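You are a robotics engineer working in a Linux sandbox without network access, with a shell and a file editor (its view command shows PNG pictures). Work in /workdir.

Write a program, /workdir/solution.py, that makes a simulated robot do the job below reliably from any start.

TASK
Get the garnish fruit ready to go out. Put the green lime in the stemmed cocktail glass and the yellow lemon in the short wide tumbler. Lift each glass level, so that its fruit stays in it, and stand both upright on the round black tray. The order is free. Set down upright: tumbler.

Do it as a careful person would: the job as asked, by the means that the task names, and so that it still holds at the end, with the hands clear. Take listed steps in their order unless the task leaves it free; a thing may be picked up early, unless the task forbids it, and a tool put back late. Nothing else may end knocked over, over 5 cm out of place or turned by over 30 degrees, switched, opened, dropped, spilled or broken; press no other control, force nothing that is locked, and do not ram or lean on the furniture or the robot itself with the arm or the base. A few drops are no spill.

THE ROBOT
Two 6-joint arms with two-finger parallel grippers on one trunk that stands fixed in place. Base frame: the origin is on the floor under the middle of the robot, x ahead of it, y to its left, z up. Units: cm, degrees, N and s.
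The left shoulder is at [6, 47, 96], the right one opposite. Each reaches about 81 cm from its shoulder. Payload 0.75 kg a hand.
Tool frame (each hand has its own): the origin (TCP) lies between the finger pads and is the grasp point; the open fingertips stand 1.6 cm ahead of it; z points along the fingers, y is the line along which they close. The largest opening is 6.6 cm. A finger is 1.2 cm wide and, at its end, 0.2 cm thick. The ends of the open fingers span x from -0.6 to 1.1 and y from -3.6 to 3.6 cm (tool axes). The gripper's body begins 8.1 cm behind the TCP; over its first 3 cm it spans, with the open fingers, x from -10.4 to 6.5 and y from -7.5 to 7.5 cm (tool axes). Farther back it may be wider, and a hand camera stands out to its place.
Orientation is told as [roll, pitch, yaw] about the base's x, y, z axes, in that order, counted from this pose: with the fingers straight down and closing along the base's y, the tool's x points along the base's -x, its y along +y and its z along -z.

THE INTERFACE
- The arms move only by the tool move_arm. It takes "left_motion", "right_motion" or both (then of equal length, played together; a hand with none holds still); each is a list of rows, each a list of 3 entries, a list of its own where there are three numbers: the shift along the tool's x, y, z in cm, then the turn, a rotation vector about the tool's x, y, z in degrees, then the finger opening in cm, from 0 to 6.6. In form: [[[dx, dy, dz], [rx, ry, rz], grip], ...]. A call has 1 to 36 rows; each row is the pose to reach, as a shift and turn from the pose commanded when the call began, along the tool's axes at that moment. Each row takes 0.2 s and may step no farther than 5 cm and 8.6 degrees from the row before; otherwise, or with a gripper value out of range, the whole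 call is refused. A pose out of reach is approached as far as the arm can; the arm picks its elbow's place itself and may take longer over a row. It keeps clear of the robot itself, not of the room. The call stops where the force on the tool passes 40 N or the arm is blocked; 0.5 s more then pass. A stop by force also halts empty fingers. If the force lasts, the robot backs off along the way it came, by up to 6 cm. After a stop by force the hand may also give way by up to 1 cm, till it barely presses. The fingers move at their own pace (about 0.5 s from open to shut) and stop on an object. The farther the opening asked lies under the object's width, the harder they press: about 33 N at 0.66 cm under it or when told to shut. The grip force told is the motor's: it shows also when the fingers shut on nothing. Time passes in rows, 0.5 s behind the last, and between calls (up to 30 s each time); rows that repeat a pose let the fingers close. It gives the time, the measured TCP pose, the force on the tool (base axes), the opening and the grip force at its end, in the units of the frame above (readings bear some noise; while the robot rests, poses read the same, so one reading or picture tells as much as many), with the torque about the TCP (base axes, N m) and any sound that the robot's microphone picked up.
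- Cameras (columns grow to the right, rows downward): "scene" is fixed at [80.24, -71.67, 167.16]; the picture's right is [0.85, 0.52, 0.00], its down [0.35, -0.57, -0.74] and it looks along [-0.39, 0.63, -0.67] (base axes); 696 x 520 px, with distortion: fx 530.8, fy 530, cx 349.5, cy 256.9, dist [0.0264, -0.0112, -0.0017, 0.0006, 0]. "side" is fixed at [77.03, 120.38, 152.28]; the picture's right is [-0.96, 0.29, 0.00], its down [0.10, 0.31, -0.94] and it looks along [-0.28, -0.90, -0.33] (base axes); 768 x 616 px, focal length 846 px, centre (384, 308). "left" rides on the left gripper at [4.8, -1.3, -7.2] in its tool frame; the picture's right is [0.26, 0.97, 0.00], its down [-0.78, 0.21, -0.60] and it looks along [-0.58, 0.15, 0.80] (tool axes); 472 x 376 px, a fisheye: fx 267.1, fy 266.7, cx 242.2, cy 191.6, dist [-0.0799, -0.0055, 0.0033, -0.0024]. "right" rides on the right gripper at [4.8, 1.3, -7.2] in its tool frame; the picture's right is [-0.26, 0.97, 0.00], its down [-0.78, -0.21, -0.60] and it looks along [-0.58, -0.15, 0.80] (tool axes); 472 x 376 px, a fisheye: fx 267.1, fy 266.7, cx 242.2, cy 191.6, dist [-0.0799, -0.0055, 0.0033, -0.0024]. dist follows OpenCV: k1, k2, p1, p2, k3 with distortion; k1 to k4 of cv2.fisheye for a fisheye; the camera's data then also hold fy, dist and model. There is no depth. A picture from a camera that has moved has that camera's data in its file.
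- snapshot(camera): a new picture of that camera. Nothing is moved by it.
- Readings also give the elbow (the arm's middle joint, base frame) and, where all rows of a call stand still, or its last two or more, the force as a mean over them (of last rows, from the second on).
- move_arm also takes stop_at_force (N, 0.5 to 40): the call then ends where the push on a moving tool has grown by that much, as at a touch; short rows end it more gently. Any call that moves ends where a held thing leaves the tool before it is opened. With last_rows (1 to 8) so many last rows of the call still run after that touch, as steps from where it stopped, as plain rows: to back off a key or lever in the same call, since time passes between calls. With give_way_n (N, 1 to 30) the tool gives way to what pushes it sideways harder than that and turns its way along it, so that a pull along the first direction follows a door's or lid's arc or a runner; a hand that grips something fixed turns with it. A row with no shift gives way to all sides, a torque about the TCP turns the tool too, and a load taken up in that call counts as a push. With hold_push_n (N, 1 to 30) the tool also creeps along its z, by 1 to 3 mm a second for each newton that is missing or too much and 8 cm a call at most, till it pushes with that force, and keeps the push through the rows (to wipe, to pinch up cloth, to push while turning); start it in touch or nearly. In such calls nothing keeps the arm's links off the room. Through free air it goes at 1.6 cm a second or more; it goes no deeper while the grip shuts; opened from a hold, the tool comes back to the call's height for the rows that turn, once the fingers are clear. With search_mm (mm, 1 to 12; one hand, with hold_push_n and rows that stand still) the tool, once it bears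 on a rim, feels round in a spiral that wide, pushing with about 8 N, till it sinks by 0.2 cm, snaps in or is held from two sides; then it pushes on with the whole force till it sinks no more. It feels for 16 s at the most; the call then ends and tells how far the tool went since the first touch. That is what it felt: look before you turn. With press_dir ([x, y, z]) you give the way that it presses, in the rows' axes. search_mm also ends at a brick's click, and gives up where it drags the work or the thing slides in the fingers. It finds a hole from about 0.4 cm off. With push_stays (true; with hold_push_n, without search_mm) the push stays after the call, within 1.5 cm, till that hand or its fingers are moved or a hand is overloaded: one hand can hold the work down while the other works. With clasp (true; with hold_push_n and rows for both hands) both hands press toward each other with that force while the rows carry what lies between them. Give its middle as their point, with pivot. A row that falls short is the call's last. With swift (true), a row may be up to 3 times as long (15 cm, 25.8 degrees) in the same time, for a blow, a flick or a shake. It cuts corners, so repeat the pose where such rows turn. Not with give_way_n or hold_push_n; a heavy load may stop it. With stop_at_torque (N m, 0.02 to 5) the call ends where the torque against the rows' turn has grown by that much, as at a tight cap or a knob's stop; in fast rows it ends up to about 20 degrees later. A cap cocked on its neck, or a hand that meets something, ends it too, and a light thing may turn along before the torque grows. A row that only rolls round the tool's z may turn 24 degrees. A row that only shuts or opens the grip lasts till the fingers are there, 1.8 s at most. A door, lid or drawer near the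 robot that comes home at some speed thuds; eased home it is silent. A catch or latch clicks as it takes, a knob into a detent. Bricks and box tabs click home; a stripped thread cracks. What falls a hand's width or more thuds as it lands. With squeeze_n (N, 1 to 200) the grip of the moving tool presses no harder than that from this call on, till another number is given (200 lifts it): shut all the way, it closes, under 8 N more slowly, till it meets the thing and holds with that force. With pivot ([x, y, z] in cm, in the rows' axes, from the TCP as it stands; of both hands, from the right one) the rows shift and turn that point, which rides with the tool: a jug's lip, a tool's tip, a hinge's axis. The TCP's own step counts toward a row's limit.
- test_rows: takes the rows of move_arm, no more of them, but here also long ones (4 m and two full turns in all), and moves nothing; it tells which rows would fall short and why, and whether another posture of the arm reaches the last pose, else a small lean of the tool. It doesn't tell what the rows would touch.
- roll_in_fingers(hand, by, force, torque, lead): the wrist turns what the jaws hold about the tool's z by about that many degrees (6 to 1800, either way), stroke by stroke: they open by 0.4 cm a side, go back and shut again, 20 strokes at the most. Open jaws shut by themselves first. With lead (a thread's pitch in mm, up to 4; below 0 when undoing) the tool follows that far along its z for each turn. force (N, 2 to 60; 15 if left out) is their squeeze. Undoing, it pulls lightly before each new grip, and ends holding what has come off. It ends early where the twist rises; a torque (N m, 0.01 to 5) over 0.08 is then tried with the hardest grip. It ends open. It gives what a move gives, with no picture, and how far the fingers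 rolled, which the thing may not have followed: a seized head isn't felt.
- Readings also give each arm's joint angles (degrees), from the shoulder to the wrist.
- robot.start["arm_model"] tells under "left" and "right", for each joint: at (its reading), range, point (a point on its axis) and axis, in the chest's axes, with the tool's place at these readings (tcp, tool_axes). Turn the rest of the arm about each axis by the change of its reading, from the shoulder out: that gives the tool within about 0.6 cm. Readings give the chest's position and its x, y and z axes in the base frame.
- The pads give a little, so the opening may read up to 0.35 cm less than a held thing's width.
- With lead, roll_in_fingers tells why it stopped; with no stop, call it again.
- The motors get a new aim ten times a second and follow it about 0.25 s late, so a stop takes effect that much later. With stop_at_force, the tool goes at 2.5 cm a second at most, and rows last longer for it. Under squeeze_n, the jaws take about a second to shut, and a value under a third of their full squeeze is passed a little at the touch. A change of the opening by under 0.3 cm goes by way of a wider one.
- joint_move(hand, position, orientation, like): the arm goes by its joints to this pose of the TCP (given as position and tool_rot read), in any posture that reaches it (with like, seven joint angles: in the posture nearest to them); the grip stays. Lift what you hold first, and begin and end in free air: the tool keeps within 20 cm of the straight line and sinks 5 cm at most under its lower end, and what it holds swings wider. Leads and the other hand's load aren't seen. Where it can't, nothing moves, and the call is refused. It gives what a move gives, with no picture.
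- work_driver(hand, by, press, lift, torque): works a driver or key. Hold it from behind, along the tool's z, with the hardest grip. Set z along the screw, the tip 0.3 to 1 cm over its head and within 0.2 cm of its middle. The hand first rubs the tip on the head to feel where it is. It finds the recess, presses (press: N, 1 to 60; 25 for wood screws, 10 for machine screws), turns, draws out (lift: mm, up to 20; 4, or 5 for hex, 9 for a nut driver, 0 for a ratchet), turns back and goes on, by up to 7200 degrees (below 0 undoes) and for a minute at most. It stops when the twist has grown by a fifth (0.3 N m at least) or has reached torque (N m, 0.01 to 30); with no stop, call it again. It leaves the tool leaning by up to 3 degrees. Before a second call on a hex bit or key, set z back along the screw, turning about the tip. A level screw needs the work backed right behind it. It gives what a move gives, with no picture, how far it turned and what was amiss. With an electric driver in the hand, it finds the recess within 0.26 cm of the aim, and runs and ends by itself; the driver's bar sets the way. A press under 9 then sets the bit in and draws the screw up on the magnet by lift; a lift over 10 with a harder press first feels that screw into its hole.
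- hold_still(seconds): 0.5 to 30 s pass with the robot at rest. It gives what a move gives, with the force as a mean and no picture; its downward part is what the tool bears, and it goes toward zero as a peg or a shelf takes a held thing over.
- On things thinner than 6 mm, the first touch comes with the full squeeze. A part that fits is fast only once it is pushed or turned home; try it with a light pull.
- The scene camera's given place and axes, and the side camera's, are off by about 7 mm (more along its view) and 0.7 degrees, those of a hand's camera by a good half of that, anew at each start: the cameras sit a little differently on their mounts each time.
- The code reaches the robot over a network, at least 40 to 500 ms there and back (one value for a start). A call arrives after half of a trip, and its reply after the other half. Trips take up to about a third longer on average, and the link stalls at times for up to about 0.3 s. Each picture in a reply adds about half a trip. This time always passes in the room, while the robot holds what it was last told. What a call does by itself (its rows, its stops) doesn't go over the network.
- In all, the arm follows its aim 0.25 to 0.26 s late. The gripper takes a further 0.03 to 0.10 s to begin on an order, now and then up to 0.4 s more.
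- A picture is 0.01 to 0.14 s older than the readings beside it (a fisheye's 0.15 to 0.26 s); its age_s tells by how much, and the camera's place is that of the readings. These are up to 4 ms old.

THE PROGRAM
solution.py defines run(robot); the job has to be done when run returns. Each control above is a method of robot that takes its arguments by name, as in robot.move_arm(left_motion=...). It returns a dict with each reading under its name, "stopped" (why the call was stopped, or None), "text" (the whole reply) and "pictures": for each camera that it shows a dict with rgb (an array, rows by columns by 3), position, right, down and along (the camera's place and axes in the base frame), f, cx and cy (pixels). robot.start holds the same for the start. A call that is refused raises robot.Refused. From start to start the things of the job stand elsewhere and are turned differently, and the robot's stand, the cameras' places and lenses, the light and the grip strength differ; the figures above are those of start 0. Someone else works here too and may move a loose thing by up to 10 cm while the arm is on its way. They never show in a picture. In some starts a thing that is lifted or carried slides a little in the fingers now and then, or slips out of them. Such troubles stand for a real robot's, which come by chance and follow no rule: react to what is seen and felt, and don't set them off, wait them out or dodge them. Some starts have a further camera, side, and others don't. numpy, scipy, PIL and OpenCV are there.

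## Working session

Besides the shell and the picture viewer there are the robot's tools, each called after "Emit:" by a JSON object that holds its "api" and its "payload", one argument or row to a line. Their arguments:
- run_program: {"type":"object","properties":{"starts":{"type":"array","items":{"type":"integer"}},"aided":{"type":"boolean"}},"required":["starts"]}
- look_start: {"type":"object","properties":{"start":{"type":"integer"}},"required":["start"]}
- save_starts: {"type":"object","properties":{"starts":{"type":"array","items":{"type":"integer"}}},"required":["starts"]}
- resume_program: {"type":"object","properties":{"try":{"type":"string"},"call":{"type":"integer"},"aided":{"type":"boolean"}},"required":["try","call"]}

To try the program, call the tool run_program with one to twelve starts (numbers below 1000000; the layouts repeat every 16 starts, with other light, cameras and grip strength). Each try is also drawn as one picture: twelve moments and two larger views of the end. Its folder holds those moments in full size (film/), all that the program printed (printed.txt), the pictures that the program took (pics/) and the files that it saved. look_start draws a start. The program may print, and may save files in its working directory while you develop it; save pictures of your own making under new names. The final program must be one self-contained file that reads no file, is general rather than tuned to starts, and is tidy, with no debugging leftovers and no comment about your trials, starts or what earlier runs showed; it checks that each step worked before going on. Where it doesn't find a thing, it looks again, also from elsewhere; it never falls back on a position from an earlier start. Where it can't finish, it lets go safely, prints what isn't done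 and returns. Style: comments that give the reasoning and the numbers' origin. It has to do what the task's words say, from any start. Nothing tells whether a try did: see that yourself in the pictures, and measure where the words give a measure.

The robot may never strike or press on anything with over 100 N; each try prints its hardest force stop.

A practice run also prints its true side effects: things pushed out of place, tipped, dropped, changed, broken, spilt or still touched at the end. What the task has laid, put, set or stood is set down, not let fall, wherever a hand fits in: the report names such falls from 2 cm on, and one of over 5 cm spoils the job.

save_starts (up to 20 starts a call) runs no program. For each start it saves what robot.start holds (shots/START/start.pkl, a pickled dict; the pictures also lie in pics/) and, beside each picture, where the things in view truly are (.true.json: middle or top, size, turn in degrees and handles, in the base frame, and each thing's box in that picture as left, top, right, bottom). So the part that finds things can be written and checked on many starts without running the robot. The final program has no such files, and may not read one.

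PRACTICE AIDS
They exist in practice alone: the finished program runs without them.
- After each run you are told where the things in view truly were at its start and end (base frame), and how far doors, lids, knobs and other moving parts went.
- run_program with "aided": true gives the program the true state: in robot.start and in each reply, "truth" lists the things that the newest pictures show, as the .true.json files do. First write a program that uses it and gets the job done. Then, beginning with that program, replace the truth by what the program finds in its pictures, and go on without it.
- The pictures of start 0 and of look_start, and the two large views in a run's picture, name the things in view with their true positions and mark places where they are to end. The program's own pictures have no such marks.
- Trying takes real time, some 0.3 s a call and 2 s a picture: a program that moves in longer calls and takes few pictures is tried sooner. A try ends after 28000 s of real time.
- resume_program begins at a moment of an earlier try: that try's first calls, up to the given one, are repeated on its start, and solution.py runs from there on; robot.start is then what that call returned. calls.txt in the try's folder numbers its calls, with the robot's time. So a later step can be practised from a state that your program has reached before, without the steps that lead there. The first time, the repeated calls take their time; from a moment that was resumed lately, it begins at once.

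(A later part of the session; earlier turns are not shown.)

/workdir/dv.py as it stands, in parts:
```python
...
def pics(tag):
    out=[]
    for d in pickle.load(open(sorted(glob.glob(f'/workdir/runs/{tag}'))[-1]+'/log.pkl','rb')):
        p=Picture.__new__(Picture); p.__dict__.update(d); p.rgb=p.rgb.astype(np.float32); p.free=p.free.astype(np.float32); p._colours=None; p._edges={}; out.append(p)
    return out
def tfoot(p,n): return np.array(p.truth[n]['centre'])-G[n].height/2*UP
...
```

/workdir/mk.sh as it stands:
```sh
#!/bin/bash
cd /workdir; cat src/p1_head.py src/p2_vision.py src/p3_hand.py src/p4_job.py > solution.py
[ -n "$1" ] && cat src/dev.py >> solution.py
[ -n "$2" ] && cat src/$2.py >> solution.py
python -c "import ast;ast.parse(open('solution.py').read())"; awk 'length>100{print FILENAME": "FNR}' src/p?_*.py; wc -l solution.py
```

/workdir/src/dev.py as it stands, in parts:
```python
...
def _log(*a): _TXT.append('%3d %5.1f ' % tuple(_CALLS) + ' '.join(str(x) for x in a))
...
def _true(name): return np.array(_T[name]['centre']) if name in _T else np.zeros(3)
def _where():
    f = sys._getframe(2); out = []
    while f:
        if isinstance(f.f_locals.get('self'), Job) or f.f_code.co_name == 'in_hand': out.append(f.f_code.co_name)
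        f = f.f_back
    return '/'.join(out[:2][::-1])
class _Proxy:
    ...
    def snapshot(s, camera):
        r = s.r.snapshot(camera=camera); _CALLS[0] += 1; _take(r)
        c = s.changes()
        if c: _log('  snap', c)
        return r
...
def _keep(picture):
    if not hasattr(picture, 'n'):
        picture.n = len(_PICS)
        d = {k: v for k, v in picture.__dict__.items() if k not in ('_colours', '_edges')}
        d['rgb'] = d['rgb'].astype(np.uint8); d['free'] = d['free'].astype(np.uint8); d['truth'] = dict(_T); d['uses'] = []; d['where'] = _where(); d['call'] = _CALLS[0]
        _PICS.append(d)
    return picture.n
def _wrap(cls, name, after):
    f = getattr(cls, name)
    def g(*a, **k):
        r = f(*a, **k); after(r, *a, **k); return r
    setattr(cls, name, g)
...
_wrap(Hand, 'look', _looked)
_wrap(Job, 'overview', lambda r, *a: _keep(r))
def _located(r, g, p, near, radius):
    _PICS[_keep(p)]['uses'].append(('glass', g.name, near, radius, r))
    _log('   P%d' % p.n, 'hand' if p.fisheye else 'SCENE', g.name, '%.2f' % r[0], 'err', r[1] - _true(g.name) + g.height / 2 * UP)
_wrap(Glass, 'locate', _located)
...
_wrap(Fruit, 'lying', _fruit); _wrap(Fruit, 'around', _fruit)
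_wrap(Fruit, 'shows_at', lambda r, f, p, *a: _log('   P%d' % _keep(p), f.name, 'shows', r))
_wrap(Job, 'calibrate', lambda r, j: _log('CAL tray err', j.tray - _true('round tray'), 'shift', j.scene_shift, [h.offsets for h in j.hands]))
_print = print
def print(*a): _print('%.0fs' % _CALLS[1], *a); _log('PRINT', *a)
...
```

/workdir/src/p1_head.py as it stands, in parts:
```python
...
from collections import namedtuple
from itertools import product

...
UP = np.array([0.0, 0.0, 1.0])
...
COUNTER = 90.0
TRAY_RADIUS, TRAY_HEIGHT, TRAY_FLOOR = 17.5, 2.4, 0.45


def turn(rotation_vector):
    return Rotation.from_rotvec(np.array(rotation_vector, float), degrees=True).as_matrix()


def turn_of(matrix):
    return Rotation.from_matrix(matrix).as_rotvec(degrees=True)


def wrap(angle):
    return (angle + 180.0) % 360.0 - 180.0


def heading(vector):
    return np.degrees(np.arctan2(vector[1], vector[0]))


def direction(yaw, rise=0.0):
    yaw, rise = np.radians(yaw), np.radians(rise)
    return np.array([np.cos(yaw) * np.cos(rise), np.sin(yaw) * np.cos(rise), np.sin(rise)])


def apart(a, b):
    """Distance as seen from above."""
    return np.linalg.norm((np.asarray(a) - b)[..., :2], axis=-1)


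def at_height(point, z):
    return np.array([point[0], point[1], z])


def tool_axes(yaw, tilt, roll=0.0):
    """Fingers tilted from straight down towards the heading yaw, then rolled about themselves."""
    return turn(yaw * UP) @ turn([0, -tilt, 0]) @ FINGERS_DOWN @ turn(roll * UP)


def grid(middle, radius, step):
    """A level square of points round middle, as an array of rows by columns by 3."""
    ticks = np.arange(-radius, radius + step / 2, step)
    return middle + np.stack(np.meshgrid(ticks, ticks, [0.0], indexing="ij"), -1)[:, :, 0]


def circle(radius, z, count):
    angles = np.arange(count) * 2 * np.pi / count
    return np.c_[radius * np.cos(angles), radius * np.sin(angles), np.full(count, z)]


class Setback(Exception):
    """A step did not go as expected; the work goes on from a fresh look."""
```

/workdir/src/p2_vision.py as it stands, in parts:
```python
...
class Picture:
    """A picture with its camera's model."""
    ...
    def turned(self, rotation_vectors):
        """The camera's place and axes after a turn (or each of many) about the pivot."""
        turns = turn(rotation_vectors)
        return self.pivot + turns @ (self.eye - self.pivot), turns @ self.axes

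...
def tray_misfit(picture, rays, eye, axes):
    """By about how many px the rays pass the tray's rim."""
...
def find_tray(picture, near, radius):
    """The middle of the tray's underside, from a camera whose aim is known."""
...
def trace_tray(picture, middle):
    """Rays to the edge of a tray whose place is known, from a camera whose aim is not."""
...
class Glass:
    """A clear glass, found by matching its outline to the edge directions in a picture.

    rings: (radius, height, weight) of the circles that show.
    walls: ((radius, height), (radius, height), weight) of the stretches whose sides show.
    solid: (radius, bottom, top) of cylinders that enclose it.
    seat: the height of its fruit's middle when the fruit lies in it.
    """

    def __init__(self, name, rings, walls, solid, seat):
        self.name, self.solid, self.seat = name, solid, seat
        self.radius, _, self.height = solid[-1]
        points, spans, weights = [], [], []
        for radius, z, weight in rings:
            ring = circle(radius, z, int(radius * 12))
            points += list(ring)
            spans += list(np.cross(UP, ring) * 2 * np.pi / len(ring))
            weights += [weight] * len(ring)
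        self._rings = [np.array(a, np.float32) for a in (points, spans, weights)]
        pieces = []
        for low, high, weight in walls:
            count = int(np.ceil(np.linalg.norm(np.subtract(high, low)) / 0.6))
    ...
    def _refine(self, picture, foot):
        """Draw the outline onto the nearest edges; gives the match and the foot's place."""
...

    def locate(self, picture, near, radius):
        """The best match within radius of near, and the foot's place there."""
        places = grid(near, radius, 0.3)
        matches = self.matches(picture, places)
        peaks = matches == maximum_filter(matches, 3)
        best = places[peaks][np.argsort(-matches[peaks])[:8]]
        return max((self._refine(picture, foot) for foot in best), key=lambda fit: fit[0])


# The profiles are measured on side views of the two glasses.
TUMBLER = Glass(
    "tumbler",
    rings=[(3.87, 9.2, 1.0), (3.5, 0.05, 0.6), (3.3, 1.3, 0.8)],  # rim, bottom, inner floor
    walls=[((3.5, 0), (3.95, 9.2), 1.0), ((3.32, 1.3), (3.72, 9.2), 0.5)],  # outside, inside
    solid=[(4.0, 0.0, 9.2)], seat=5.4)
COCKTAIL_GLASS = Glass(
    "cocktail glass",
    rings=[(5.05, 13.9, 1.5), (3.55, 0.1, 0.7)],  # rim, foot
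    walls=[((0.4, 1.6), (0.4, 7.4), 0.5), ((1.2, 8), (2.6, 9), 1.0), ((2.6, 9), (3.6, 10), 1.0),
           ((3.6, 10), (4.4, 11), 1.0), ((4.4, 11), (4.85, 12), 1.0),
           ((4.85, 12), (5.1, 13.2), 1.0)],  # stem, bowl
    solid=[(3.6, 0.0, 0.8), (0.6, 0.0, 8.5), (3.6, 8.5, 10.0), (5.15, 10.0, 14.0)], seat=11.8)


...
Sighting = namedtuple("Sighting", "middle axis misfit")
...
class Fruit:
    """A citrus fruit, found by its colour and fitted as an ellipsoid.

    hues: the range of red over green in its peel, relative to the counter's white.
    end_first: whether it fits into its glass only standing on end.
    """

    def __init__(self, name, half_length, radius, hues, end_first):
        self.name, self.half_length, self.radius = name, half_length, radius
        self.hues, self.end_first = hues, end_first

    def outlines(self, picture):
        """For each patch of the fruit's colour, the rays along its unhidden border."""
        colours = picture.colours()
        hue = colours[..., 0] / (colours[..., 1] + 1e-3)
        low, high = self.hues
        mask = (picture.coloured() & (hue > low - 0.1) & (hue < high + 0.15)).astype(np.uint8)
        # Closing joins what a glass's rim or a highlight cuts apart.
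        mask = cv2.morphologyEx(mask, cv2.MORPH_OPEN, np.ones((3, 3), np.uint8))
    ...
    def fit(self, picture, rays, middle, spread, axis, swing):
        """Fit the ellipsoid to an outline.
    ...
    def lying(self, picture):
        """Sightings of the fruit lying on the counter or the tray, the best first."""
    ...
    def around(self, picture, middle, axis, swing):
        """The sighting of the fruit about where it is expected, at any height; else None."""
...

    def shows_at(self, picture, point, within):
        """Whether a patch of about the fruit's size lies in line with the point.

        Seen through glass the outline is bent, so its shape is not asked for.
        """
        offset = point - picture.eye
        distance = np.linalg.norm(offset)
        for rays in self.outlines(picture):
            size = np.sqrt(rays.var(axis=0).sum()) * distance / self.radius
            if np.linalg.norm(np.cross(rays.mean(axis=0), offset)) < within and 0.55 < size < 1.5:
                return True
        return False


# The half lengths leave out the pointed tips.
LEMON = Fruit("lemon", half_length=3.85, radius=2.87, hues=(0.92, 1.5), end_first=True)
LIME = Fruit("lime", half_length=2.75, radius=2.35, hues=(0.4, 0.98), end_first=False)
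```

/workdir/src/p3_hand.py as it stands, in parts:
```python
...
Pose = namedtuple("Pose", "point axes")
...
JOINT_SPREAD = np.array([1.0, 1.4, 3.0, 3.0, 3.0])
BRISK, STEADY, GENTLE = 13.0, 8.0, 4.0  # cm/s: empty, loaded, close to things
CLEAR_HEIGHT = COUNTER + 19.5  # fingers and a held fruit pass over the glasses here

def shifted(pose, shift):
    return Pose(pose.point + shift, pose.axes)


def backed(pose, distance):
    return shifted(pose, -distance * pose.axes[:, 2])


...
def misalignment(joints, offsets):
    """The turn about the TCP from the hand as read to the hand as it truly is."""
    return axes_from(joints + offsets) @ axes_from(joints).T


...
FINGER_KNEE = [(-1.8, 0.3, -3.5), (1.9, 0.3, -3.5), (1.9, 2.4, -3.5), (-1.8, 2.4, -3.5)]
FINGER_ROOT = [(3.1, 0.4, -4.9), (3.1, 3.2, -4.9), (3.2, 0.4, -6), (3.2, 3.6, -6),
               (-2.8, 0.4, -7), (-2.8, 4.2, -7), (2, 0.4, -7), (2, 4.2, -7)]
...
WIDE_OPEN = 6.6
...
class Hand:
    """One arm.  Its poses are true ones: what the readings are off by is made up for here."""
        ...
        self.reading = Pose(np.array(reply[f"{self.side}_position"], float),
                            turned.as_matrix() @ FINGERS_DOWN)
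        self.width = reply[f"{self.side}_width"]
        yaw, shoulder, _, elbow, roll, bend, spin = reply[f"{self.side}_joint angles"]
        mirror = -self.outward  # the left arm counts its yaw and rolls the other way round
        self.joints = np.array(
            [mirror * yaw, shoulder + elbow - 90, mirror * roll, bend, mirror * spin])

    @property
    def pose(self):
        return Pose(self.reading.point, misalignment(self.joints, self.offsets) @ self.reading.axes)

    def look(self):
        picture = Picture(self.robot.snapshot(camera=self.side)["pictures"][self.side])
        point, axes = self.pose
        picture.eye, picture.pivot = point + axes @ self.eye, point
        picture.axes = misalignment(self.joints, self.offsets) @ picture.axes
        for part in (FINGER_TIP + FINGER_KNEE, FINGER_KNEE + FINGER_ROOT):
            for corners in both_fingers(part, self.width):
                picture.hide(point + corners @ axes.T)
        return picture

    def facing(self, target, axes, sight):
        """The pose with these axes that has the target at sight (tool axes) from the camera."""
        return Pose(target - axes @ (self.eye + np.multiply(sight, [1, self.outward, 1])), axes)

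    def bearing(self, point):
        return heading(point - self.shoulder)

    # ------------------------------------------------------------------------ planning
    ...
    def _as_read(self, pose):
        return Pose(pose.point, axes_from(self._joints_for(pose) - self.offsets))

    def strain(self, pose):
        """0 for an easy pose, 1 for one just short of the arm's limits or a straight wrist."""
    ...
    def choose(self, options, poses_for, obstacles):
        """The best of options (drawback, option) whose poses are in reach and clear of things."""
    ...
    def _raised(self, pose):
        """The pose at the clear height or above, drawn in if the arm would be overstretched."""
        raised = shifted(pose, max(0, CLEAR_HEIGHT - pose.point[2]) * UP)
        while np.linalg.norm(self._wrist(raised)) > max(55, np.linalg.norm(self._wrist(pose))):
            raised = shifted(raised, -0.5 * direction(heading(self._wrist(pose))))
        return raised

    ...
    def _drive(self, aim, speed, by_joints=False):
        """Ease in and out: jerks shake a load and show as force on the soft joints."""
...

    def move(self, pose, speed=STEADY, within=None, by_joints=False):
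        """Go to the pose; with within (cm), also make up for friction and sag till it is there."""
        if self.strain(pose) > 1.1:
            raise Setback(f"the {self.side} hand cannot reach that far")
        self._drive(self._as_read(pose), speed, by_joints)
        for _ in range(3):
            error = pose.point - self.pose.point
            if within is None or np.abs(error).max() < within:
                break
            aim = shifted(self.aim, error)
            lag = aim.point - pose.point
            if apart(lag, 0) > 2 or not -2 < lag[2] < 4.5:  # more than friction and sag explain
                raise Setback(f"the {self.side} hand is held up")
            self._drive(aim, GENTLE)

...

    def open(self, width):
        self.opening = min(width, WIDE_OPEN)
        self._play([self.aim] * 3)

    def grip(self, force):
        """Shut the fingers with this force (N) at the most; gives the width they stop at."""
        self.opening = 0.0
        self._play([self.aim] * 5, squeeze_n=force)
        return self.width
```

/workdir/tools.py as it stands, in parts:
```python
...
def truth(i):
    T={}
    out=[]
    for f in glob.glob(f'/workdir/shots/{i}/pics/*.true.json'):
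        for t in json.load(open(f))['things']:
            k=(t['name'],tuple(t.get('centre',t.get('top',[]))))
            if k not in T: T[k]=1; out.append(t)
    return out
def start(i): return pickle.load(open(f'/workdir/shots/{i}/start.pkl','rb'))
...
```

View /workdir/v/a.png

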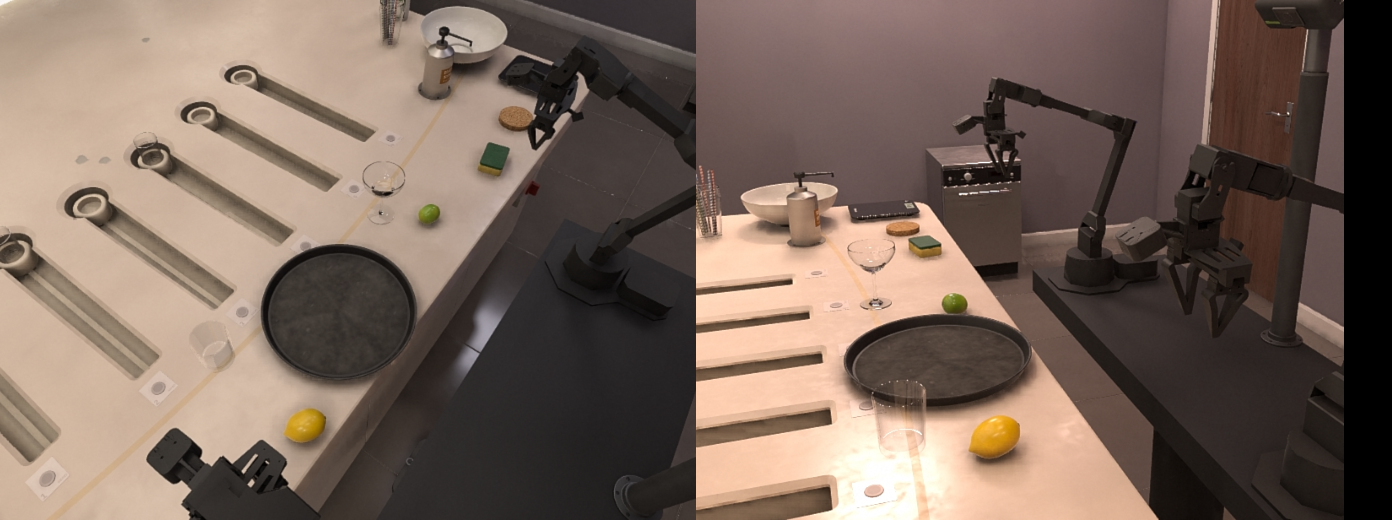

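```bash
cd /workdir && cp src/p4_job.py src/old_p4.txt && python - <<'E'
s=open('src/p2_vision.py').read()
a=s.index("    def locate(self"); b=s.index("# The profiles are measured")
s=s[:a]+'''    def locate(self, picture, near, favour):
        """The best match around near and the foot's place there; favour adds other evidence."""
        places = grid(near, FARTHEST_MOVE, 0.3)
        matches = self.matches(picture, places) + favour(places)
        peaks = matches == maximum_filter(matches, 3)
        best = places[peaks][np.argsort(-matches[peaks])[:8]]
        fits = [self._refine(picture, foot) for foot in best]
        return max(((match + favour(foot), foot) for match, foot in fits), key=lambda fit: fit[0])


'''+s[b:]
s=s.replace('''    seat: the height of its fruit's middle when the fruit lies in it.
    """

    def __init__(self, name, rings, walls, solid, seat):
        self.name, self.solid, self.seat = name, solid, seat
        self.radius, _, self.height = solid[-1]
''','''    seat: the height of its fruit's middle when the fruit lies in it.
    least_match: more than chance edges give; the fewer strokes, the higher that is.
    """

    def __init__(self, name, rings, walls, solid, seat, least_match):
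        self.name, self.solid, self.seat, self.least_match = name, solid, seat, least_match
        self.height = solid[-1][-1]
''')
s=s.replace("solid=[(4.0, 0.0, 9.2)], seat=5.4)","solid=[(4.0, 0.0, 9.2)], seat=4.8, least_match=0.26)")
s=s.replace("(5.15, 10.0, 14.0)], seat=11.8)","(5.15, 10.0, 14.0)],\n    seat=11.8, least_match=0.38)")
s=s.replace('''    end_first: whether it fits into its glass only standing on end.
    """

    def __init__(self, name, half_length, radius, hues, end_first):
        self.name, self.half_length, self.radius = name, half_length, radius
        self.hues, self.end_first = hues, end_first
''','''    """

    def __init__(self, name, half_length, radius, hues):
        self.name, self.half_length, self.radius, self.hues = name, half_length, radius, hues
''')
s=s.replace(", end_first=True","").replace(", end_first=False","")
a=s.index("    def shows_at("); b=s.index("# The half lengths leave")
s=s[:a]+'''    def shows_at(self, picture, points):
        """For each point, whether a patch of the fruit's size lies in line with it, to 2 cm.

        Seen through glass the outline is bent, so its shape is not asked for.
        """
        offsets = points - picture.eye
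        shows = np.zeros(offsets.shape[:-1], bool)
        for rays in self.outlines(picture):
            beside = np.linalg.norm(np.cross(rays.mean(axis=0), offsets), axis=-1)
            size = np.sqrt(rays.var(axis=0).sum()) * np.linalg.norm(offsets, axis=-1) / self.radius
            shows |= (beside < 2) & (0.8 < size) & (size < 1.5)
        return shows


'''+s[b:]
open('src/p2_vision.py','w').write(s)

s=open('src/p1_head.py').read()
s=s.replace("from itertools import product","from contextlib import suppress\nfrom itertools import product")
s=s.replace("17.5, 2.4, 0.45\n","17.5, 2.4, 0.45\nFARTHEST_MOVE = 11.5  # someone may move a thing by 10 cm, and its place is known to 1.5\n")
open('src/p1_head.py','w').write(s)

s=open('src/p3_hand.py').read()
s=s.replace("CLEAR_HEIGHT = COUNTER + 19.5","CLEAR_HEIGHT = COUNTER + 20.0")
s=s.replace("[(3.1, 0.4, -4.9), (3.1, 3.2, -4.9), (3.2, 0.4, -6), (3.2, 3.6, -6),","[(3.3, 0.3, -4.9), (3.3, 3.2, -4.9), (3.5, 0.3, -6), (3.5, 3.6, -6),")
a=s.index("    def move(self, pose"); b=s.index("    def open(self")
s=s[:a]+'''    def move(self, pose, speed=STEADY, within=None, sag=0.0, by_joints=False):
        """Go to the pose, aiming higher by sag; with within (cm), correct till the hand is there."""
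        if self.strain(pose) > 1.1:
            raise Setback(f"the {self.side} hand cannot reach that far")
        self._drive(shifted(self._as_read(pose), sag * UP), speed, by_joints)
        for _ in range(3):
            error = pose.point - self.pose.point
            if within is None or np.abs(error).max() < within:
                break
            aim = shifted(self.aim, error)
            lag = aim.point - pose.point
            if apart(lag, 0) > 2 or not -2 < lag[2] < 4.5:  # more than friction and sag explain
                raise Setback(f"the {self.side} hand is held up")
            self._drive(aim, GENTLE)

    def travel(self, pose, speed=BRISK):
        """Go to the pose over the top of the glasses, unless it is right at hand."""
        swing = np.linalg.norm(turn_of(pose.axes.T @ self.pose.axes))
        if apart(pose.point, self.pose.point) < 3 and swing < 20:
            self.move(pose)
            return
        if self.height < CLEAR_HEIGHT - 2.5:
            self.move(self._raised(self.pose), speed)
        self.move(self._raised(pose), speed, by_joints=True)
        if pose.point[2] < CLEAR_HEIGHT:
            self.move(pose)

    def lower_to_touch(self, lowest):
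        """After a move downwards, step on down till the hand no longer follows, or to lowest.

        The joints' friction hides a light touch from the force reading, but the arm is soft:
        three steps too deep press with some 6 N.
        """
        step, heights = 0.35 * UP, [self.height]
        while self.height > lowest:
            self._drive(shifted(self.aim, -step), GENTLE)
            heights.append(self.height)
            if len(heights) > 3 and heights[-4] - self.height < 0.3:
                self._drive(shifted(self.aim, 2 * step), GENTLE)  # ease off again
                break

'''+s[b:]
s=s.replace('''    def look(self):
''','''    @property
    def height(self):
        return self.reading.point[2]

    @property
    def sag(self):
        return self.aim.point[2] - self.height

    @property
    def holding(self):
        return self.opening == 0 and self.width > 0.15  # the thinnest thing is a glass's wall

    def look(self):
''')
open('src/p3_hand.py','w').write(s)
E
cat > src/p4_job.py <<'E'


# ---------------------------------------------------------------------------- the bar

WORK_RADIUS = 52.0  # the job's things stand this near the tray; farther off are the bar's own
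REACH = 75.0  # from the shoulder, as seen from above


def fit_offsets(hands, views, tray):
    """The tray's place and each hand's joint offsets that fit all views of the tray at once."""
    def unpack(state):
        middle = tray + [2 * state[0], 2 * state[1], 0]  # the scene camera is good to some 2 cm
        offsets = dict(zip(hands, state[2:12].reshape(2, 5) * JOINT_SPREAD))
        # What the offsets leave over, anew in each view: a shift and a turn.
        slacks = state[12:].reshape(-1, 6) * [0.3, 0.3, 0.3, 0.4, 0.4, 0.4]
        return middle, offsets, slacks

    def errors(state):
        middle, offsets, slacks = unpack(state)
        parts = [state]
        for (hand, joints, picture, rays), slack in zip(views, slacks):
            eye, axes = picture.turned(turn_of(misalignment(joints, offsets[hand])) + slack[3:])
            misfit = tray_misfit(picture, rays, eye + slack[:3] - middle, axes)
            parts.append(0.5 * misfit)  # neighbouring points err alike, so each counts for less
        return np.concatenate(parts)

    return unpack(least_squares(errors, np.zeros(12 + 6 * len(views)), max_nfev=30).x)[:2]


class Bar:
    """The hands, the fixed cameras and what is known of the things on the counter."""

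    def __init__(self, robot):
        self.robot = robot
        self.hands = [Hand(robot, side) for side in ("left", "right")]
        self.cameras = [name for name in ("scene", "side") if name in robot.start["pictures"]]
        self.scene_shift = np.zeros(3)
        self.tray = None
        self.places = {}  # where each glass was last seen

    def overview(self, camera="scene"):
        picture = Picture(self.robot.snapshot(camera=camera)["pictures"][camera])
        if camera == "scene":
            picture.eye = picture.pivot = picture.eye + self.scene_shift
        return picture

    def calibrate(self):
        """Look at the level tray in three wrist postures a hand, to learn how the hands point."""
        self.clear_hands()
        seen = find_tray(self.overview(), np.array([50, 0, COUNTER]), 30)  # where both arms reach
        views = []
        for hand in self.hands:
            towards = direction(hand.bearing(seen))
            beside = [min(seen[0], 42), seen[1] + 28 * hand.outward]
            for point in (at_height(hand.shoulder + 32 * towards, COUNTER + 29),
                          at_height(beside, COUNTER + 23), hand.home.point):
                tilt = np.degrees(np.arctan2(apart(seen, point), point[2] - COUNTER)) - 20
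                hand.travel(Pose(point, tool_axes(heading(seen - point), tilt)))
                picture = hand.look()
                views.append((hand, hand.joints, picture, trace_tray(picture, seen)))
        if apart(find_tray(self.overview(), seen, FARTHEST_MOVE), seen) > 0.7:
            raise Setback("the tray moved meanwhile")
        self.tray, offsets = fit_offsets(self.hands, views, seen)
        self.scene_shift = self.tray - seen
        for hand in self.hands:
            hand.offsets = offsets[hand]
        return True

    def clear_hands(self):
        for hand in self.hands:
            if np.linalg.norm(hand.pose.point - hand.home.point) > 3:
                hand.travel(hand.home)
        return True

    def follow_tray(self):
        """See whether the tray has moved; what stands on it has gone along."""
        shift = find_tray(self.overview(), self.tray, FARTHEST_MOVE) - self.tray
        if apart(shift, 0) > 0.7:
            for glass, place in self.places.items():
                self.places[glass] = place + shift * self.on_tray(place)
            self.tray = self.tray + shift

    def on_tray(self, place):
        return apart(place, self.tray) < TRAY_RADIUS - 4.5  # a whole foot within the rim

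    def ground(self, place):
        return at_height(place, COUNTER + TRAY_FLOOR * self.on_tray(place))

    def obstacles(self, but=None):
        """The counter, the tray's rim and the glasses, as upright cylinders."""
        cylinders = [(0, 0, 1000, 0, COUNTER)]
        cylinders += [(x, y, 0.4, 0, z)
                      for x, y, z in self.tray + circle(TRAY_RADIUS - 0.3, TRAY_HEIGHT, 90)]
        for glass, (x, y, z) in self.places.items():
            if glass is not but:
                cylinders += [(x, y, r, z + bottom, z + top) for r, bottom, top in glass.solid]
        return np.array(cylinders, float)

    def spot_for(self, hand, glass):
        """A place well inside the tray's rim, near this hand and apart from the other glass."""
        spots = self.tray + circle(8.0, TRAY_FLOOR, 72)
        cost = apart(spots, hand.shoulder) - 0.5 * hand.outward * spots[:, 1]
        for other, place in self.places.items():
            if other is not glass:
                cost += 20 * np.maximum(0, 14 - apart(spots, place))
        return spots[cost.argmin()]


# ---------------------------------------------------------------------------- the job

FRUIT_SQUEEZE, FULL_SQUEEZE = 15, 200  # N; 200 lifts the limit
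PAD = 0.8  # the pads' middle lies this far ahead of the TCP
LIFT = 4.2  # a glass's foot clears the tray's rim by nearly 2 cm and has not far to fall
LEG = 5.0  # a glass is carried this far between looks

# Where a thing is put in a hand camera's view (tool axes): the fingers leave the top free.
AHEAD = np.array([-0.2, 0.05, 0.98])
BESIDE_FRUIT = np.array([-0.12, 0.4, 0.91])


class Serving:
    """One fruit, its glass and the hand that is nearest to them.

    A subclass names fruit and glass, brings the glass to the tray in serve(), and gives:
    grip_behind: how far behind its middle the fruit is gripped.
    pick_tilts: the tilts of the fingers for that, the best first.
    release: between which heights of its middle the fruit is let go in the glass.
    """

    def __init__(self, bar):
        self.bar = bar
        self.hand = None
        self.lying = None  # the last sighting of the fruit outside the glass
        self.filled = False

    def advance(self):
        """Look, and do the next step that is missing; tells whether none was."""
        if self.hand is None:
            place = self.find_fruit().middle
            self.hand = min(self.bar.hands, key=lambda hand: apart(hand.shoulder, place))
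        self.bar.follow_tray()
        self.hand.opening = WIDE_OPEN
        picture, foot = self.find_glass(
            lambda foot: self.viewpoint(self.hand, foot + self.glass.height / 2 * UP, 25))
        self.filled = self.fruit.shows_at(picture, foot + self.glass.seat * UP)
        if not self.filled:
            self.fill()
        elif not self.bar.on_tray(foot):
            self.serve()
        else:
            return True
        return False

    def still_stands(self):
        """Whether the scene camera shows the fruit where it was left, in the glass on the tray."""
        self.bar.follow_tray()
        foot = self.bar.places[self.glass]
        return self.fruit.shows_at(self.bar.overview(), foot + self.glass.seat * UP)

    # ------------------------------------------------------------------------ looking

    def viewpoint(self, hand, target, distance):
        """A pose of the empty hand whose camera has the target in view, at that distance."""
        options = [(abs(tilt - 30) / 20,
                    hand.facing(target, tool_axes(hand.bearing(target), tilt), distance * AHEAD))
                   for tilt in range(-10, 61, 5)]
        return hand.choose(options, lambda pose: [pose], self.bar.obstacles())

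    def sight_glass(self, picture, expected):
        """The glass's foot as the hand's picture shows it, or None."""
        def favour(places):
            evidence = 0.08 * (apart(places, expected) < 2)
            if self.filled:
                evidence += 0.1 * self.fruit.shows_at(picture, places + self.glass.seat * UP)
            return evidence

        match, foot = self.glass.locate(picture, self.bar.ground(expected), favour)
        if match < self.glass.least_match:
            return None
        self.bar.places[self.glass] = self.bar.ground(foot)
        return foot

    def likely_places(self):
        """Where the glass was last seen, then where the scene camera shows something like it."""
        last = self.bar.places.get(self.glass)
        if last is not None:
            yield last
        places = grid(self.bar.tray, WORK_RADIUS, 0.5).reshape(-1, 1, 3)
        places = places[(apart(places, self.bar.tray) < WORK_RADIUS)
                        & (apart(places, self.hand.shoulder) < REACH)
                        & (places[..., 0] > self.bar.tray[0] - 30)][:, None]  # on the counter
        matches = self.glass.matches(self.bar.overview(), places)
        if last is not None:
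            matches += 0.3 * (apart(places, last) < FARTHEST_MOVE) - (apart(places, last) < 3)
        for _ in range(6):
            guess = places[matches.argmax(), 0]
            yield self.bar.ground(guess)
            matches[apart(places, guess) < 7] = -1

    def find_glass(self, viewing):
        """Take close looks from viewing(place) till one shows the glass where it is aimed."""
        for guess in self.likely_places():
            for _ in range(3):
                self.hand.travel(viewing(guess), STEADY if self.hand.holding else BRISK)
                picture = self.hand.look()
                foot = self.sight_glass(picture, guess)
                if foot is None:
                    break
                if apart(foot, guess) < 2.5:
                    return picture, foot
                guess = self.bar.ground(foot)
        raise Setback(f"the {self.glass.name} is not to be seen")

    def close_in(self, viewing, hovering):
        """Find the glass, come down just over its rim and look again; gives its foot's place.

        From that near, little of the glass may be in view.  If it cannot be made out there
        although the better view has it in the same place twice, that place counts.
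        """
        before = None
        for _ in range(3):
            picture, foot = self.find_glass(viewing)
            pose = hovering(picture, foot)
            self.hand.move(shifted(pose, 3 * UP), sag=max(0, self.hand.sag))
            self.hand.move(pose, GENTLE, within=0.3)
            picture = self.hand.look()
            seen = self.sight_glass(picture, foot)
            if seen is not None and apart(seen, foot) < 2:
                return picture, seen
            if before is not None and apart(before, foot) < 1:
                return picture, foot
            before = foot
        raise Setback(f"the {self.glass.name} does not stand still")

    def fruit_views(self):
        """Pictures that may show the fruit, the ones that cost least first."""
        hands = [self.hand] if self.hand else self.bar.hands
        if self.hand:
            yield self.hand.look()
            yield self.bar.overview()
        self.bar.clear_hands()
        yield from map(self.bar.overview, self.bar.cameras)
        for hand in hands:
            for x, y in ((-8, 28), (10, 28), (2, 44), (24, 30), (0, 8)):
                hand.travel(self.viewpoint(hand, self.bar.tray + [x, y * hand.outward, 0], 34))
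                yield hand.look()
            self.bar.clear_hands()

    def find_fruit(self):
        for picture in self.fruit_views():
            for seen in self.fruit.lying(picture):
                # Farther out are other yellow and green things: only a close fit counts there.
                if apart(seen.middle, self.bar.tray) < WORK_RADIUS or seen.misfit < 0.05:
                    middle = self.bar.ground(seen.middle) + self.fruit.radius * UP
                    self.lying = seen._replace(middle=middle)
                    return self.lying
        raise Setback(f"the {self.fruit.name} is not to be seen")

    # ------------------------------------------------------------------------ the fruit

    def fruit_grasp(self, yaw, tilt, lean):
        """Fingers across the fruit, tilted along its axis, which points roughly towards yaw."""
        yaw += wrap(2 * (heading(self.lying.axis) - yaw)) / 2
        axes = turn(lean * direction(yaw)) @ tool_axes(yaw, tilt)
        return backed(Pose(self.lying.middle + self.grip_behind * direction(yaw), axes), PAD)

    def reach_fruit(self):
        """Close in by stages, looking at each; tells whether the fruit stayed as it lay."""
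        def poses_for(way):
            grasp = self.fruit_grasp(*way)
            return ([backed(grasp, distance) for distance in (0, 3.5, 7, 14)]
                    + [shifted(grasp, rise * UP) for rise in (4, 8)])

        hand, planned = self.hand, self.lying
        options = [(abs(tilt - self.pick_tilts[0]) / 10 + abs(lean) / 8,
                    (heading(planned.axis) + flip, tilt, lean))
                   for flip, tilt, lean in product((0, 180), self.pick_tilts, range(-24, 25, 8))]
        way = hand.choose(options, poses_for, self.bar.obstacles())
        hand.travel(backed(self.fruit_grasp(*way), 14))
        for distance in (7, 3.5, 0):
            aim, seen = hand.aim, self.find_fruit()
            if (hand.aim is not aim or apart(seen.middle, planned.middle) > 1.5
                    or abs(seen.axis @ planned.axis) < np.cos(np.radians(20))):
                return False
            hand.move(backed(self.fruit_grasp(*way), distance), within=0.25 + distance / 8)
        return True

    def check_hold(self, picture):
        """See how the fruit sits in the fingers now: it may have slid."""
        if self.hand.width < self.fruit.radius:
            raise Setback(f"the {self.fruit.name} has slipped out")
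        point, axes = self.hand.pose
        seen = self.fruit.around(picture, point + axes @ self.held.middle, axes @ self.held.axis, 15)
        if seen:
            self.held = Sighting((seen.middle - point) @ axes, seen.axis @ axes, seen.misfit)

    def holding_over(self, foot, height):
        """The pose that holds the fruit's middle at that height over the glass's foot."""
        def pose_for(axes, height):
            return Pose(foot + height * UP - axes @ self.held.middle, axes)

        options = []
        for swing, tilt in product(range(-30, 31, 10), range(15, 76, 3)):
            axes = tool_axes(self.hand.bearing(foot) + swing, tilt)
            options.append((abs(swing) / 40 + self.slant(axes) / 10, axes))
        heights = (self.release[0], self.glass.height + self.fruit.half_length + 4)
        axes = self.hand.choose(options, lambda axes: [pose_for(axes, h) for h in heights],
                                self.bar.obstacles(but=self.glass))
        return pose_for(axes, height)

    def insert(self):
        """Lower the held fruit into the glass till it, or the fingers, come to rest."""
        hand, glass = self.hand, self.glass
        over = glass.height + self.fruit.half_length + 0.8  # its tip just clears the rim

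        def viewing(foot):
            point, axes = self.holding_over(foot, over + 2)
            pose = hand.facing(foot + (glass.height - 2) * UP, axes @ turn([0, -10, 0]),
                               20 * BESIDE_FRUIT)
            return shifted(pose, max(0, point[2] - pose.point[2]) * UP)

        def hovering(picture, foot):
            self.check_hold(picture)
            return self.holding_over(foot, over)

        pose = hovering(*self.close_in(viewing, hovering))
        hand.move(pose, GENTLE, within=0.25, sag=hand.sag)
        first, last = (pose.point[2] - over + height for height in self.release)
        hand.move(Pose(at_height(pose.point, first), pose.axes), GENTLE)
        hand.lower_to_touch(last)
        if hand.height > first + 1:
            raise Setback(f"the {self.fruit.name} does not go into the {glass.name}")
        hand.open(hand.width + 0.8)  # any wider and the fingers would push the glass
        self.filled = True
        hand.move(shifted(hand.pose, 7 * UP), GENTLE)

    def fill(self):
        hand, fruit = self.hand, self.fruit
        if not any(self.reach_fruit() for _ in range(5)):
            raise Setback(f"the {fruit.name} does not lie still")
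        grasp = hand.pose
        self.held = Sighting((self.lying.middle - grasp.point) @ grasp.axes * [1, 0, 1],
                             self.lying.axis @ grasp.axes, 0)  # the fingers centre it
        try:
            if not 1.5 * fruit.radius < hand.grip(FRUIT_SQUEEZE) < 2.4 * fruit.radius:
                hand.open(WIDE_OPEN)
                raise Setback(f"the fingers missed the {fruit.name}")
            self.insert()
        finally:
            if hand.holding:  # it did not get into the glass: lay it back
                hand.travel(shifted(grasp, 1.5 * UP), STEADY)
                hand.lower_to_touch(grasp.point[2])
                hand.open(WIDE_OPEN)

    # ------------------------------------------------------------------------ the glass

    def hang(self):
        """How far the carried glass hangs below the TCP, but for a constant; None if unseen."""

    def carry(self, grasp_at):
        """Lift the gripped glass, take it level over the tray's rim and stand it down.

        It goes by short legs: the arm's sag changes with the way it moves, the glass may slide
        down in the fingers, and the tray may be moved.
        """
        def hold_at(place, height, **options):
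            if not hand.holding:
                raise Setback(f"the {self.glass.name} has slipped out")
            hand.move(grasp_at(at_height(place, height + excess + slide)), **options)

        def stand_at(place):
            hold_at(place, place[2] + 1.8, speed=GENTLE)
            hand.lower_to_touch(grasp_at(place).point[2] + excess - 1.5)

        hand, bar = self.hand, self.bar
        foot = start = bar.places.pop(self.glass)
        excess = hand.height - grasp_at(start).point[2]
        first_hang, slide = self.hang(), 0.0
        try:
            for _ in range(20):
                hang = self.hang()
                if None not in (hang, first_hang):
                    slide = np.clip(hang - first_hang, 0, 2.5)
                if grasp_at(at_height(foot, COUNTER + LIFT)).point[2] + excess + slide > hand.height + 0.6:
                    hold_at(foot, COUNTER + LIFT, speed=GENTLE, within=0.6, sag=max(0, hand.sag))
                bar.follow_tray()
                spot = bar.spot_for(hand, self.glass)
                if apart(spot, foot) > 1.5:
                    foot = foot + (spot - foot) / np.ceil(apart(spot, foot) / LEG)
                    hold_at(foot, COUNTER + LIFT, sag=hand.sag)
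                else:
                    stand_at(spot)
                    bar.follow_tray()
                    if bar.on_tray(spot):
                        return
            raise Setback("the tray does not stand still")
        except Setback:
            if hand.holding:  # stand it back where it was
                with suppress(Setback):
                    for foot in (foot, start):
                        hold_at(foot, COUNTER + LIFT + 1, within=0.6, sag=max(0, hand.sag))
                stand_at(bar.ground(foot))
            raise
        finally:
            bar.places[self.glass] = bar.ground(foot)


class LemonInTumbler(Serving):
    fruit, glass = LEMON, TUMBLER
    # Gripped at a slant, camera uppermost, the lemon stands on end once the hand tilts forward.
    # Held behind its middle, it is more than half inside when the fingers meet the rim.
    grip_behind, pick_tilts = 1.2, (-40, -45, -35, -50, -30, -25, -20)
    release = (TUMBLER.height + 0.3, 6.0)
    side = 1  # which wall is pinched: 1 for the one away from the robot's middle

    def slant(self, axes):
        """By how much the lemon is off the vertical."""
        return np.degrees(np.arccos(min(1, abs(axes[2] @ self.held.axis))))

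    def hang(self):
        point, axes = self.hand.pose
        seen = LEMON.around(self.hand.look(), point + axes @ self.inside, UP, 40)
        return seen and point[2] - seen.middle[2]

    def wall_grasp(self, foot, swing, tilt, side):
        """The tumbler's wall between the fingertips, which reach 2.7 cm below the rim."""
        yaw = self.hand.bearing(foot) + swing
        axes = turn(-3 * side * direction(yaw)) @ tool_axes(yaw, tilt)  # the wall leans by 3
        wall = foot + 3.75 * direction(yaw + 90 * side) + (TUMBLER.height - 1.35) * UP
        ahead = 1.35 / np.cos(np.radians(tilt)) - 1.6
        return Pose(wall + axes @ [-0.4, 0, ahead], axes)

    def serve(self):
        hand, bar = self.hand, self.bar

        def way_for(foot):
            options = [(abs(swing) / 30 + (tilt - 15) / 8 + 2 * (side != self.side * hand.outward),
                        (swing, tilt, side))
                       for swing, tilt, side in product((-30, 0, 30), range(15, 56, 4), (-1, 1))]
            return hand.choose(
                options, lambda way: [self.wall_grasp(place + rise * UP, *way)
                                      for place in (foot, bar.spot_for(hand, TUMBLER))
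                                      for rise in (0, LIFT + 3)], bar.obstacles(but=TUMBLER))

        def viewing(foot):
            return hand.facing(foot + 6 * UP, self.wall_grasp(foot, *way_for(foot)).axes, 19 * AHEAD)

        def hovering(_, foot):
            hand.opening = 2.4
            return self.wall_grasp(foot + 4 * UP, *way_for(foot))

        _, foot = self.close_in(viewing, hovering)
        way = way_for(foot)
        grasp = self.wall_grasp(foot, *way)
        self.inside = (foot + TUMBLER.seat * UP - grasp.point) @ grasp.axes
        self.side = -self.side  # should this fail, the lemon may be leaning on that wall
        try:
            hand.move(shifted(grasp, 1.8 * UP), GENTLE, within=0.3)
            hand.open(1.5)  # the inner finger has to pass the fruit
            hand.move(grasp, GENTLE, within=0.3)
            if not 0.15 < hand.grip(FULL_SQUEEZE) < 1.4:
                raise Setback("the fingers missed the tumbler's wall")
            self.carry(lambda place: self.wall_grasp(place, *way))
        finally:
            hand.open(1.5)
            hand.move(shifted(hand.pose, 7 * UP), GENTLE)


class LimeInCocktailGlass(Serving):
    fruit, glass = LIME, COCKTAIL_GLASS
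    grip_behind, pick_tilts = 0.0, (0, 15, -15, 30, -30)
    release = (COCKTAIL_GLASS.seat + 1.6, COCKTAIL_GLASS.seat + 0.4)

    @staticmethod
    def slant(axes):
        """By how much the fingers are off the vertical: the steeper, the deeper they fit in."""
        return np.degrees(np.arccos(-axes[2, 2]))

    def stem_grasp(self, foot, swing):
        """The stem between the pads, just under the bowl, which keeps it from sliding far.

        Any steeper, the fingers would meet the bowl; any flatter, the camera the tray's rim.
        """
        yaw = self.hand.bearing(foot) + swing
        return Pose(foot + 5.2 * UP - 0.3 * direction(yaw), tool_axes(yaw, 62))

    def serve(self):
        hand, bar = self.hand, self.bar
        foot = bar.places[COCKTAIL_GLASS]
        # Straight from the shoulder the wrist would be stretched out, and lose a way to turn.
        options = [(abs(swing - 25 * hand.outward) / 20, swing) for swing in range(-60, 61, 5)]
        swing = hand.choose(
            options, lambda swing: [backed(self.stem_grasp(place, swing), distance)
                                    for place in (foot, bar.spot_for(hand, COCKTAIL_GLASS))
                                    for distance in (0, 3, 6, 12)],
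            bar.obstacles(but=COCKTAIL_GLASS))
        hand.travel(backed(self.stem_grasp(foot, swing), 12))
        try:
            for distance, leeway in ((7, 3), (3.5, 1.5), (0, 1.5)):
                expected, foot = foot, self.sight_glass(hand.look(), foot)
                if foot is None or apart(foot, expected) > leeway:
                    raise Setback("the cocktail glass is not where it was")
                hand.move(backed(self.stem_grasp(foot, swing), distance), GENTLE,
                          within=0.2 + distance / 12)
            if not 0.3 < hand.grip(FULL_SQUEEZE) < 1.6:
                raise Setback("the fingers missed the stem")
            self.carry(lambda place: self.stem_grasp(place, swing))
        finally:
            hand.open(WIDE_OPEN)
            lifted = shifted(hand.pose, UP)  # so that the camera passes over the tray's rim
            hand.move(backed(lifted, 2), GENTLE, within=0.6)
            hand.move(backed(lifted, 12), sag=max(0, hand.sag))


def persist(step, tries):
    """Repeat the step till it reports that its work is done; tells whether it did."""
    for _ in range(tries):
        try:
            if step():
                return True
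        except Setback as setback:
            print(f"Setback: {setback}.")
    return False


def run(robot):
    bar = Bar(robot)
    # The tall glass goes last: it tips more easily, and no hand has to work beside it then.
    servings = [LemonInTumbler(bar), LimeInCocktailGlass(bar)]
    done = []
    if persist(bar.calibrate, 3):
        for serving in servings:
            if persist(serving.advance, 9):
                done.append(serving)
            persist(bar.clear_hands, 3)
    for serving in servings:
        if serving in done and not persist(serving.still_stands, 1):
            if not persist(serving.advance, 5):
                done.remove(serving)
            persist(bar.clear_hands, 3)
        verdict = "Done: the {} with the {} in it stands on the tray." if serving in done else (
            "Not done: the {} with the {} in it is not on the tray.")
        print(verdict.format(serving.glass.name, serving.fruit.name))
E
python - <<'E'
s=open('/workdir/src/dev.py').read()
s=s.replace("isinstance(f.f_locals.get('self'), Job) or f.f_code.co_name == 'in_hand'","isinstance(f.f_locals.get('self'), (Bar, Serving)) and f.f_code.co_name not in ('overview', 'advance', '<genexpr>', '<lambda>')")
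s=s.replace("_wrap(Job,","_wrap(Bar,")
s=s.replace("def _located(r, g, p, near, radius):","def _located(r, g, p, near, favour):\n    radius = float(favour(r[1]))")
s=s.replace("'%.2f' % r[0], 'err'","'%.2f(+%.2f)' % (r[0], radius), 'err'")
s=s.replace("lambda r, f, p, *a: _log('   P%d' % _keep(p), f.name, 'shows', r))","lambda r, f, p, *a: sys._getframe(2).f_code.co_name != 'favour' and _log('   P%d' % _keep(p), f.name, 'shows', r))")
s=s.replace("_print = print","_wrap(Bar, 'follow_tray', lambda r, j: _log('   tray err', j.tray - _true('round tray')) if apart(j.tray, _true('round tray')) > .9 and _T else 0)\n_print = print")
open('/workdir/src/dev.py','w').write(s)
E
./mk.sh dev; python - <<'E'
import sys; sys.path.insert(0,'/workdir')
from dv import *
P=pics('006_start1')
for i in (89,90,91):
    p=P[i]; c=np.array(p.truth['lemon']['centre']); s=LEMON.around(p,c+[.5,0,.5],UP,40); print(i,s.middle-c,p.hand[0][2]-s.middle[2],s.axis,s.misfit)
for p in P:
    for n,f,g in (('lemon',LEMON,TUMBLER),('lime',LIME,COCKTAIL_GLASS)):
        if apart(p.truth[n]['centre'],np.array(p.truth[g.name]['centre']))<1.5 and (not p.fisheye or any(u[1]==g.name for u in p.uses)): print(p.n,'h' if p.fisheye else 'S',n,int(f.shows_at(p,tfoot(p,g.name)+g.seat*UP+(0 if p.fisheye else np.array([-1.9,-.4,0])))),end=' | ')
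E
```

```text
src/p3_hand.py: 239
src/p4_job.py: 293
src/p4_job.py: 384
src/p4_job.py: 446
1427 solution.py
89 [-0.49  0.21  0.33] 3.158561138586947 [-0.41  0.46  0.79] 0.024809025147332013
90 [-0.5   0.26  0.45] 3.1149572090427995 [-0.45  0.56  0.7 ] 0.021438033959356208
91 [-0.42  0.84  0.46] 3.1631320852293214 [0.07 0.4  0.91] 0.033693882652306606
79 h lemon 0 | 80 S lemon 0 | 81 h lemon 0 | 82 S lemon 0 | 83 S lemon 0 | 84 h lemon 1 | 85 h lemon 1 | 86 h lemon 1 | 87 h lemon 1 | 88 S lemon 0 | 92 S lemon 0 | 93 S lemon 0 | 94 h lemon 1 | 95 S lemon 1 | 96 S lemon 1 | 97 S lemon 1 | 99 S lemon 1 | 104 S lemon 1 | 105 h lime 0 | 106 S lemon 1 | 106 S lime 0 | 107 h lime 0 | 108 S lemon 1 | 108 S lime 1 | 109 S lemon 1 | 109 S lime 1 | 110 h lime 1 | 111 S lemon 1 | 111 S lime 1 | 112 S lemon 1 | 112 S lime 1 | 113 S lemon 1 | 113 S lime 1 | 114 h lime 1 | 115 h lime 1 | 116 h lime 1 | 117 h lime 0 | 118 h lime 0 | 119 S lemon 1 | 119 S lime 1 | 123 S lemon 1 | 123 S lime 1 | 124 S lemon 1 | 124 S lime 1 | 125 h lime 1 | 
```

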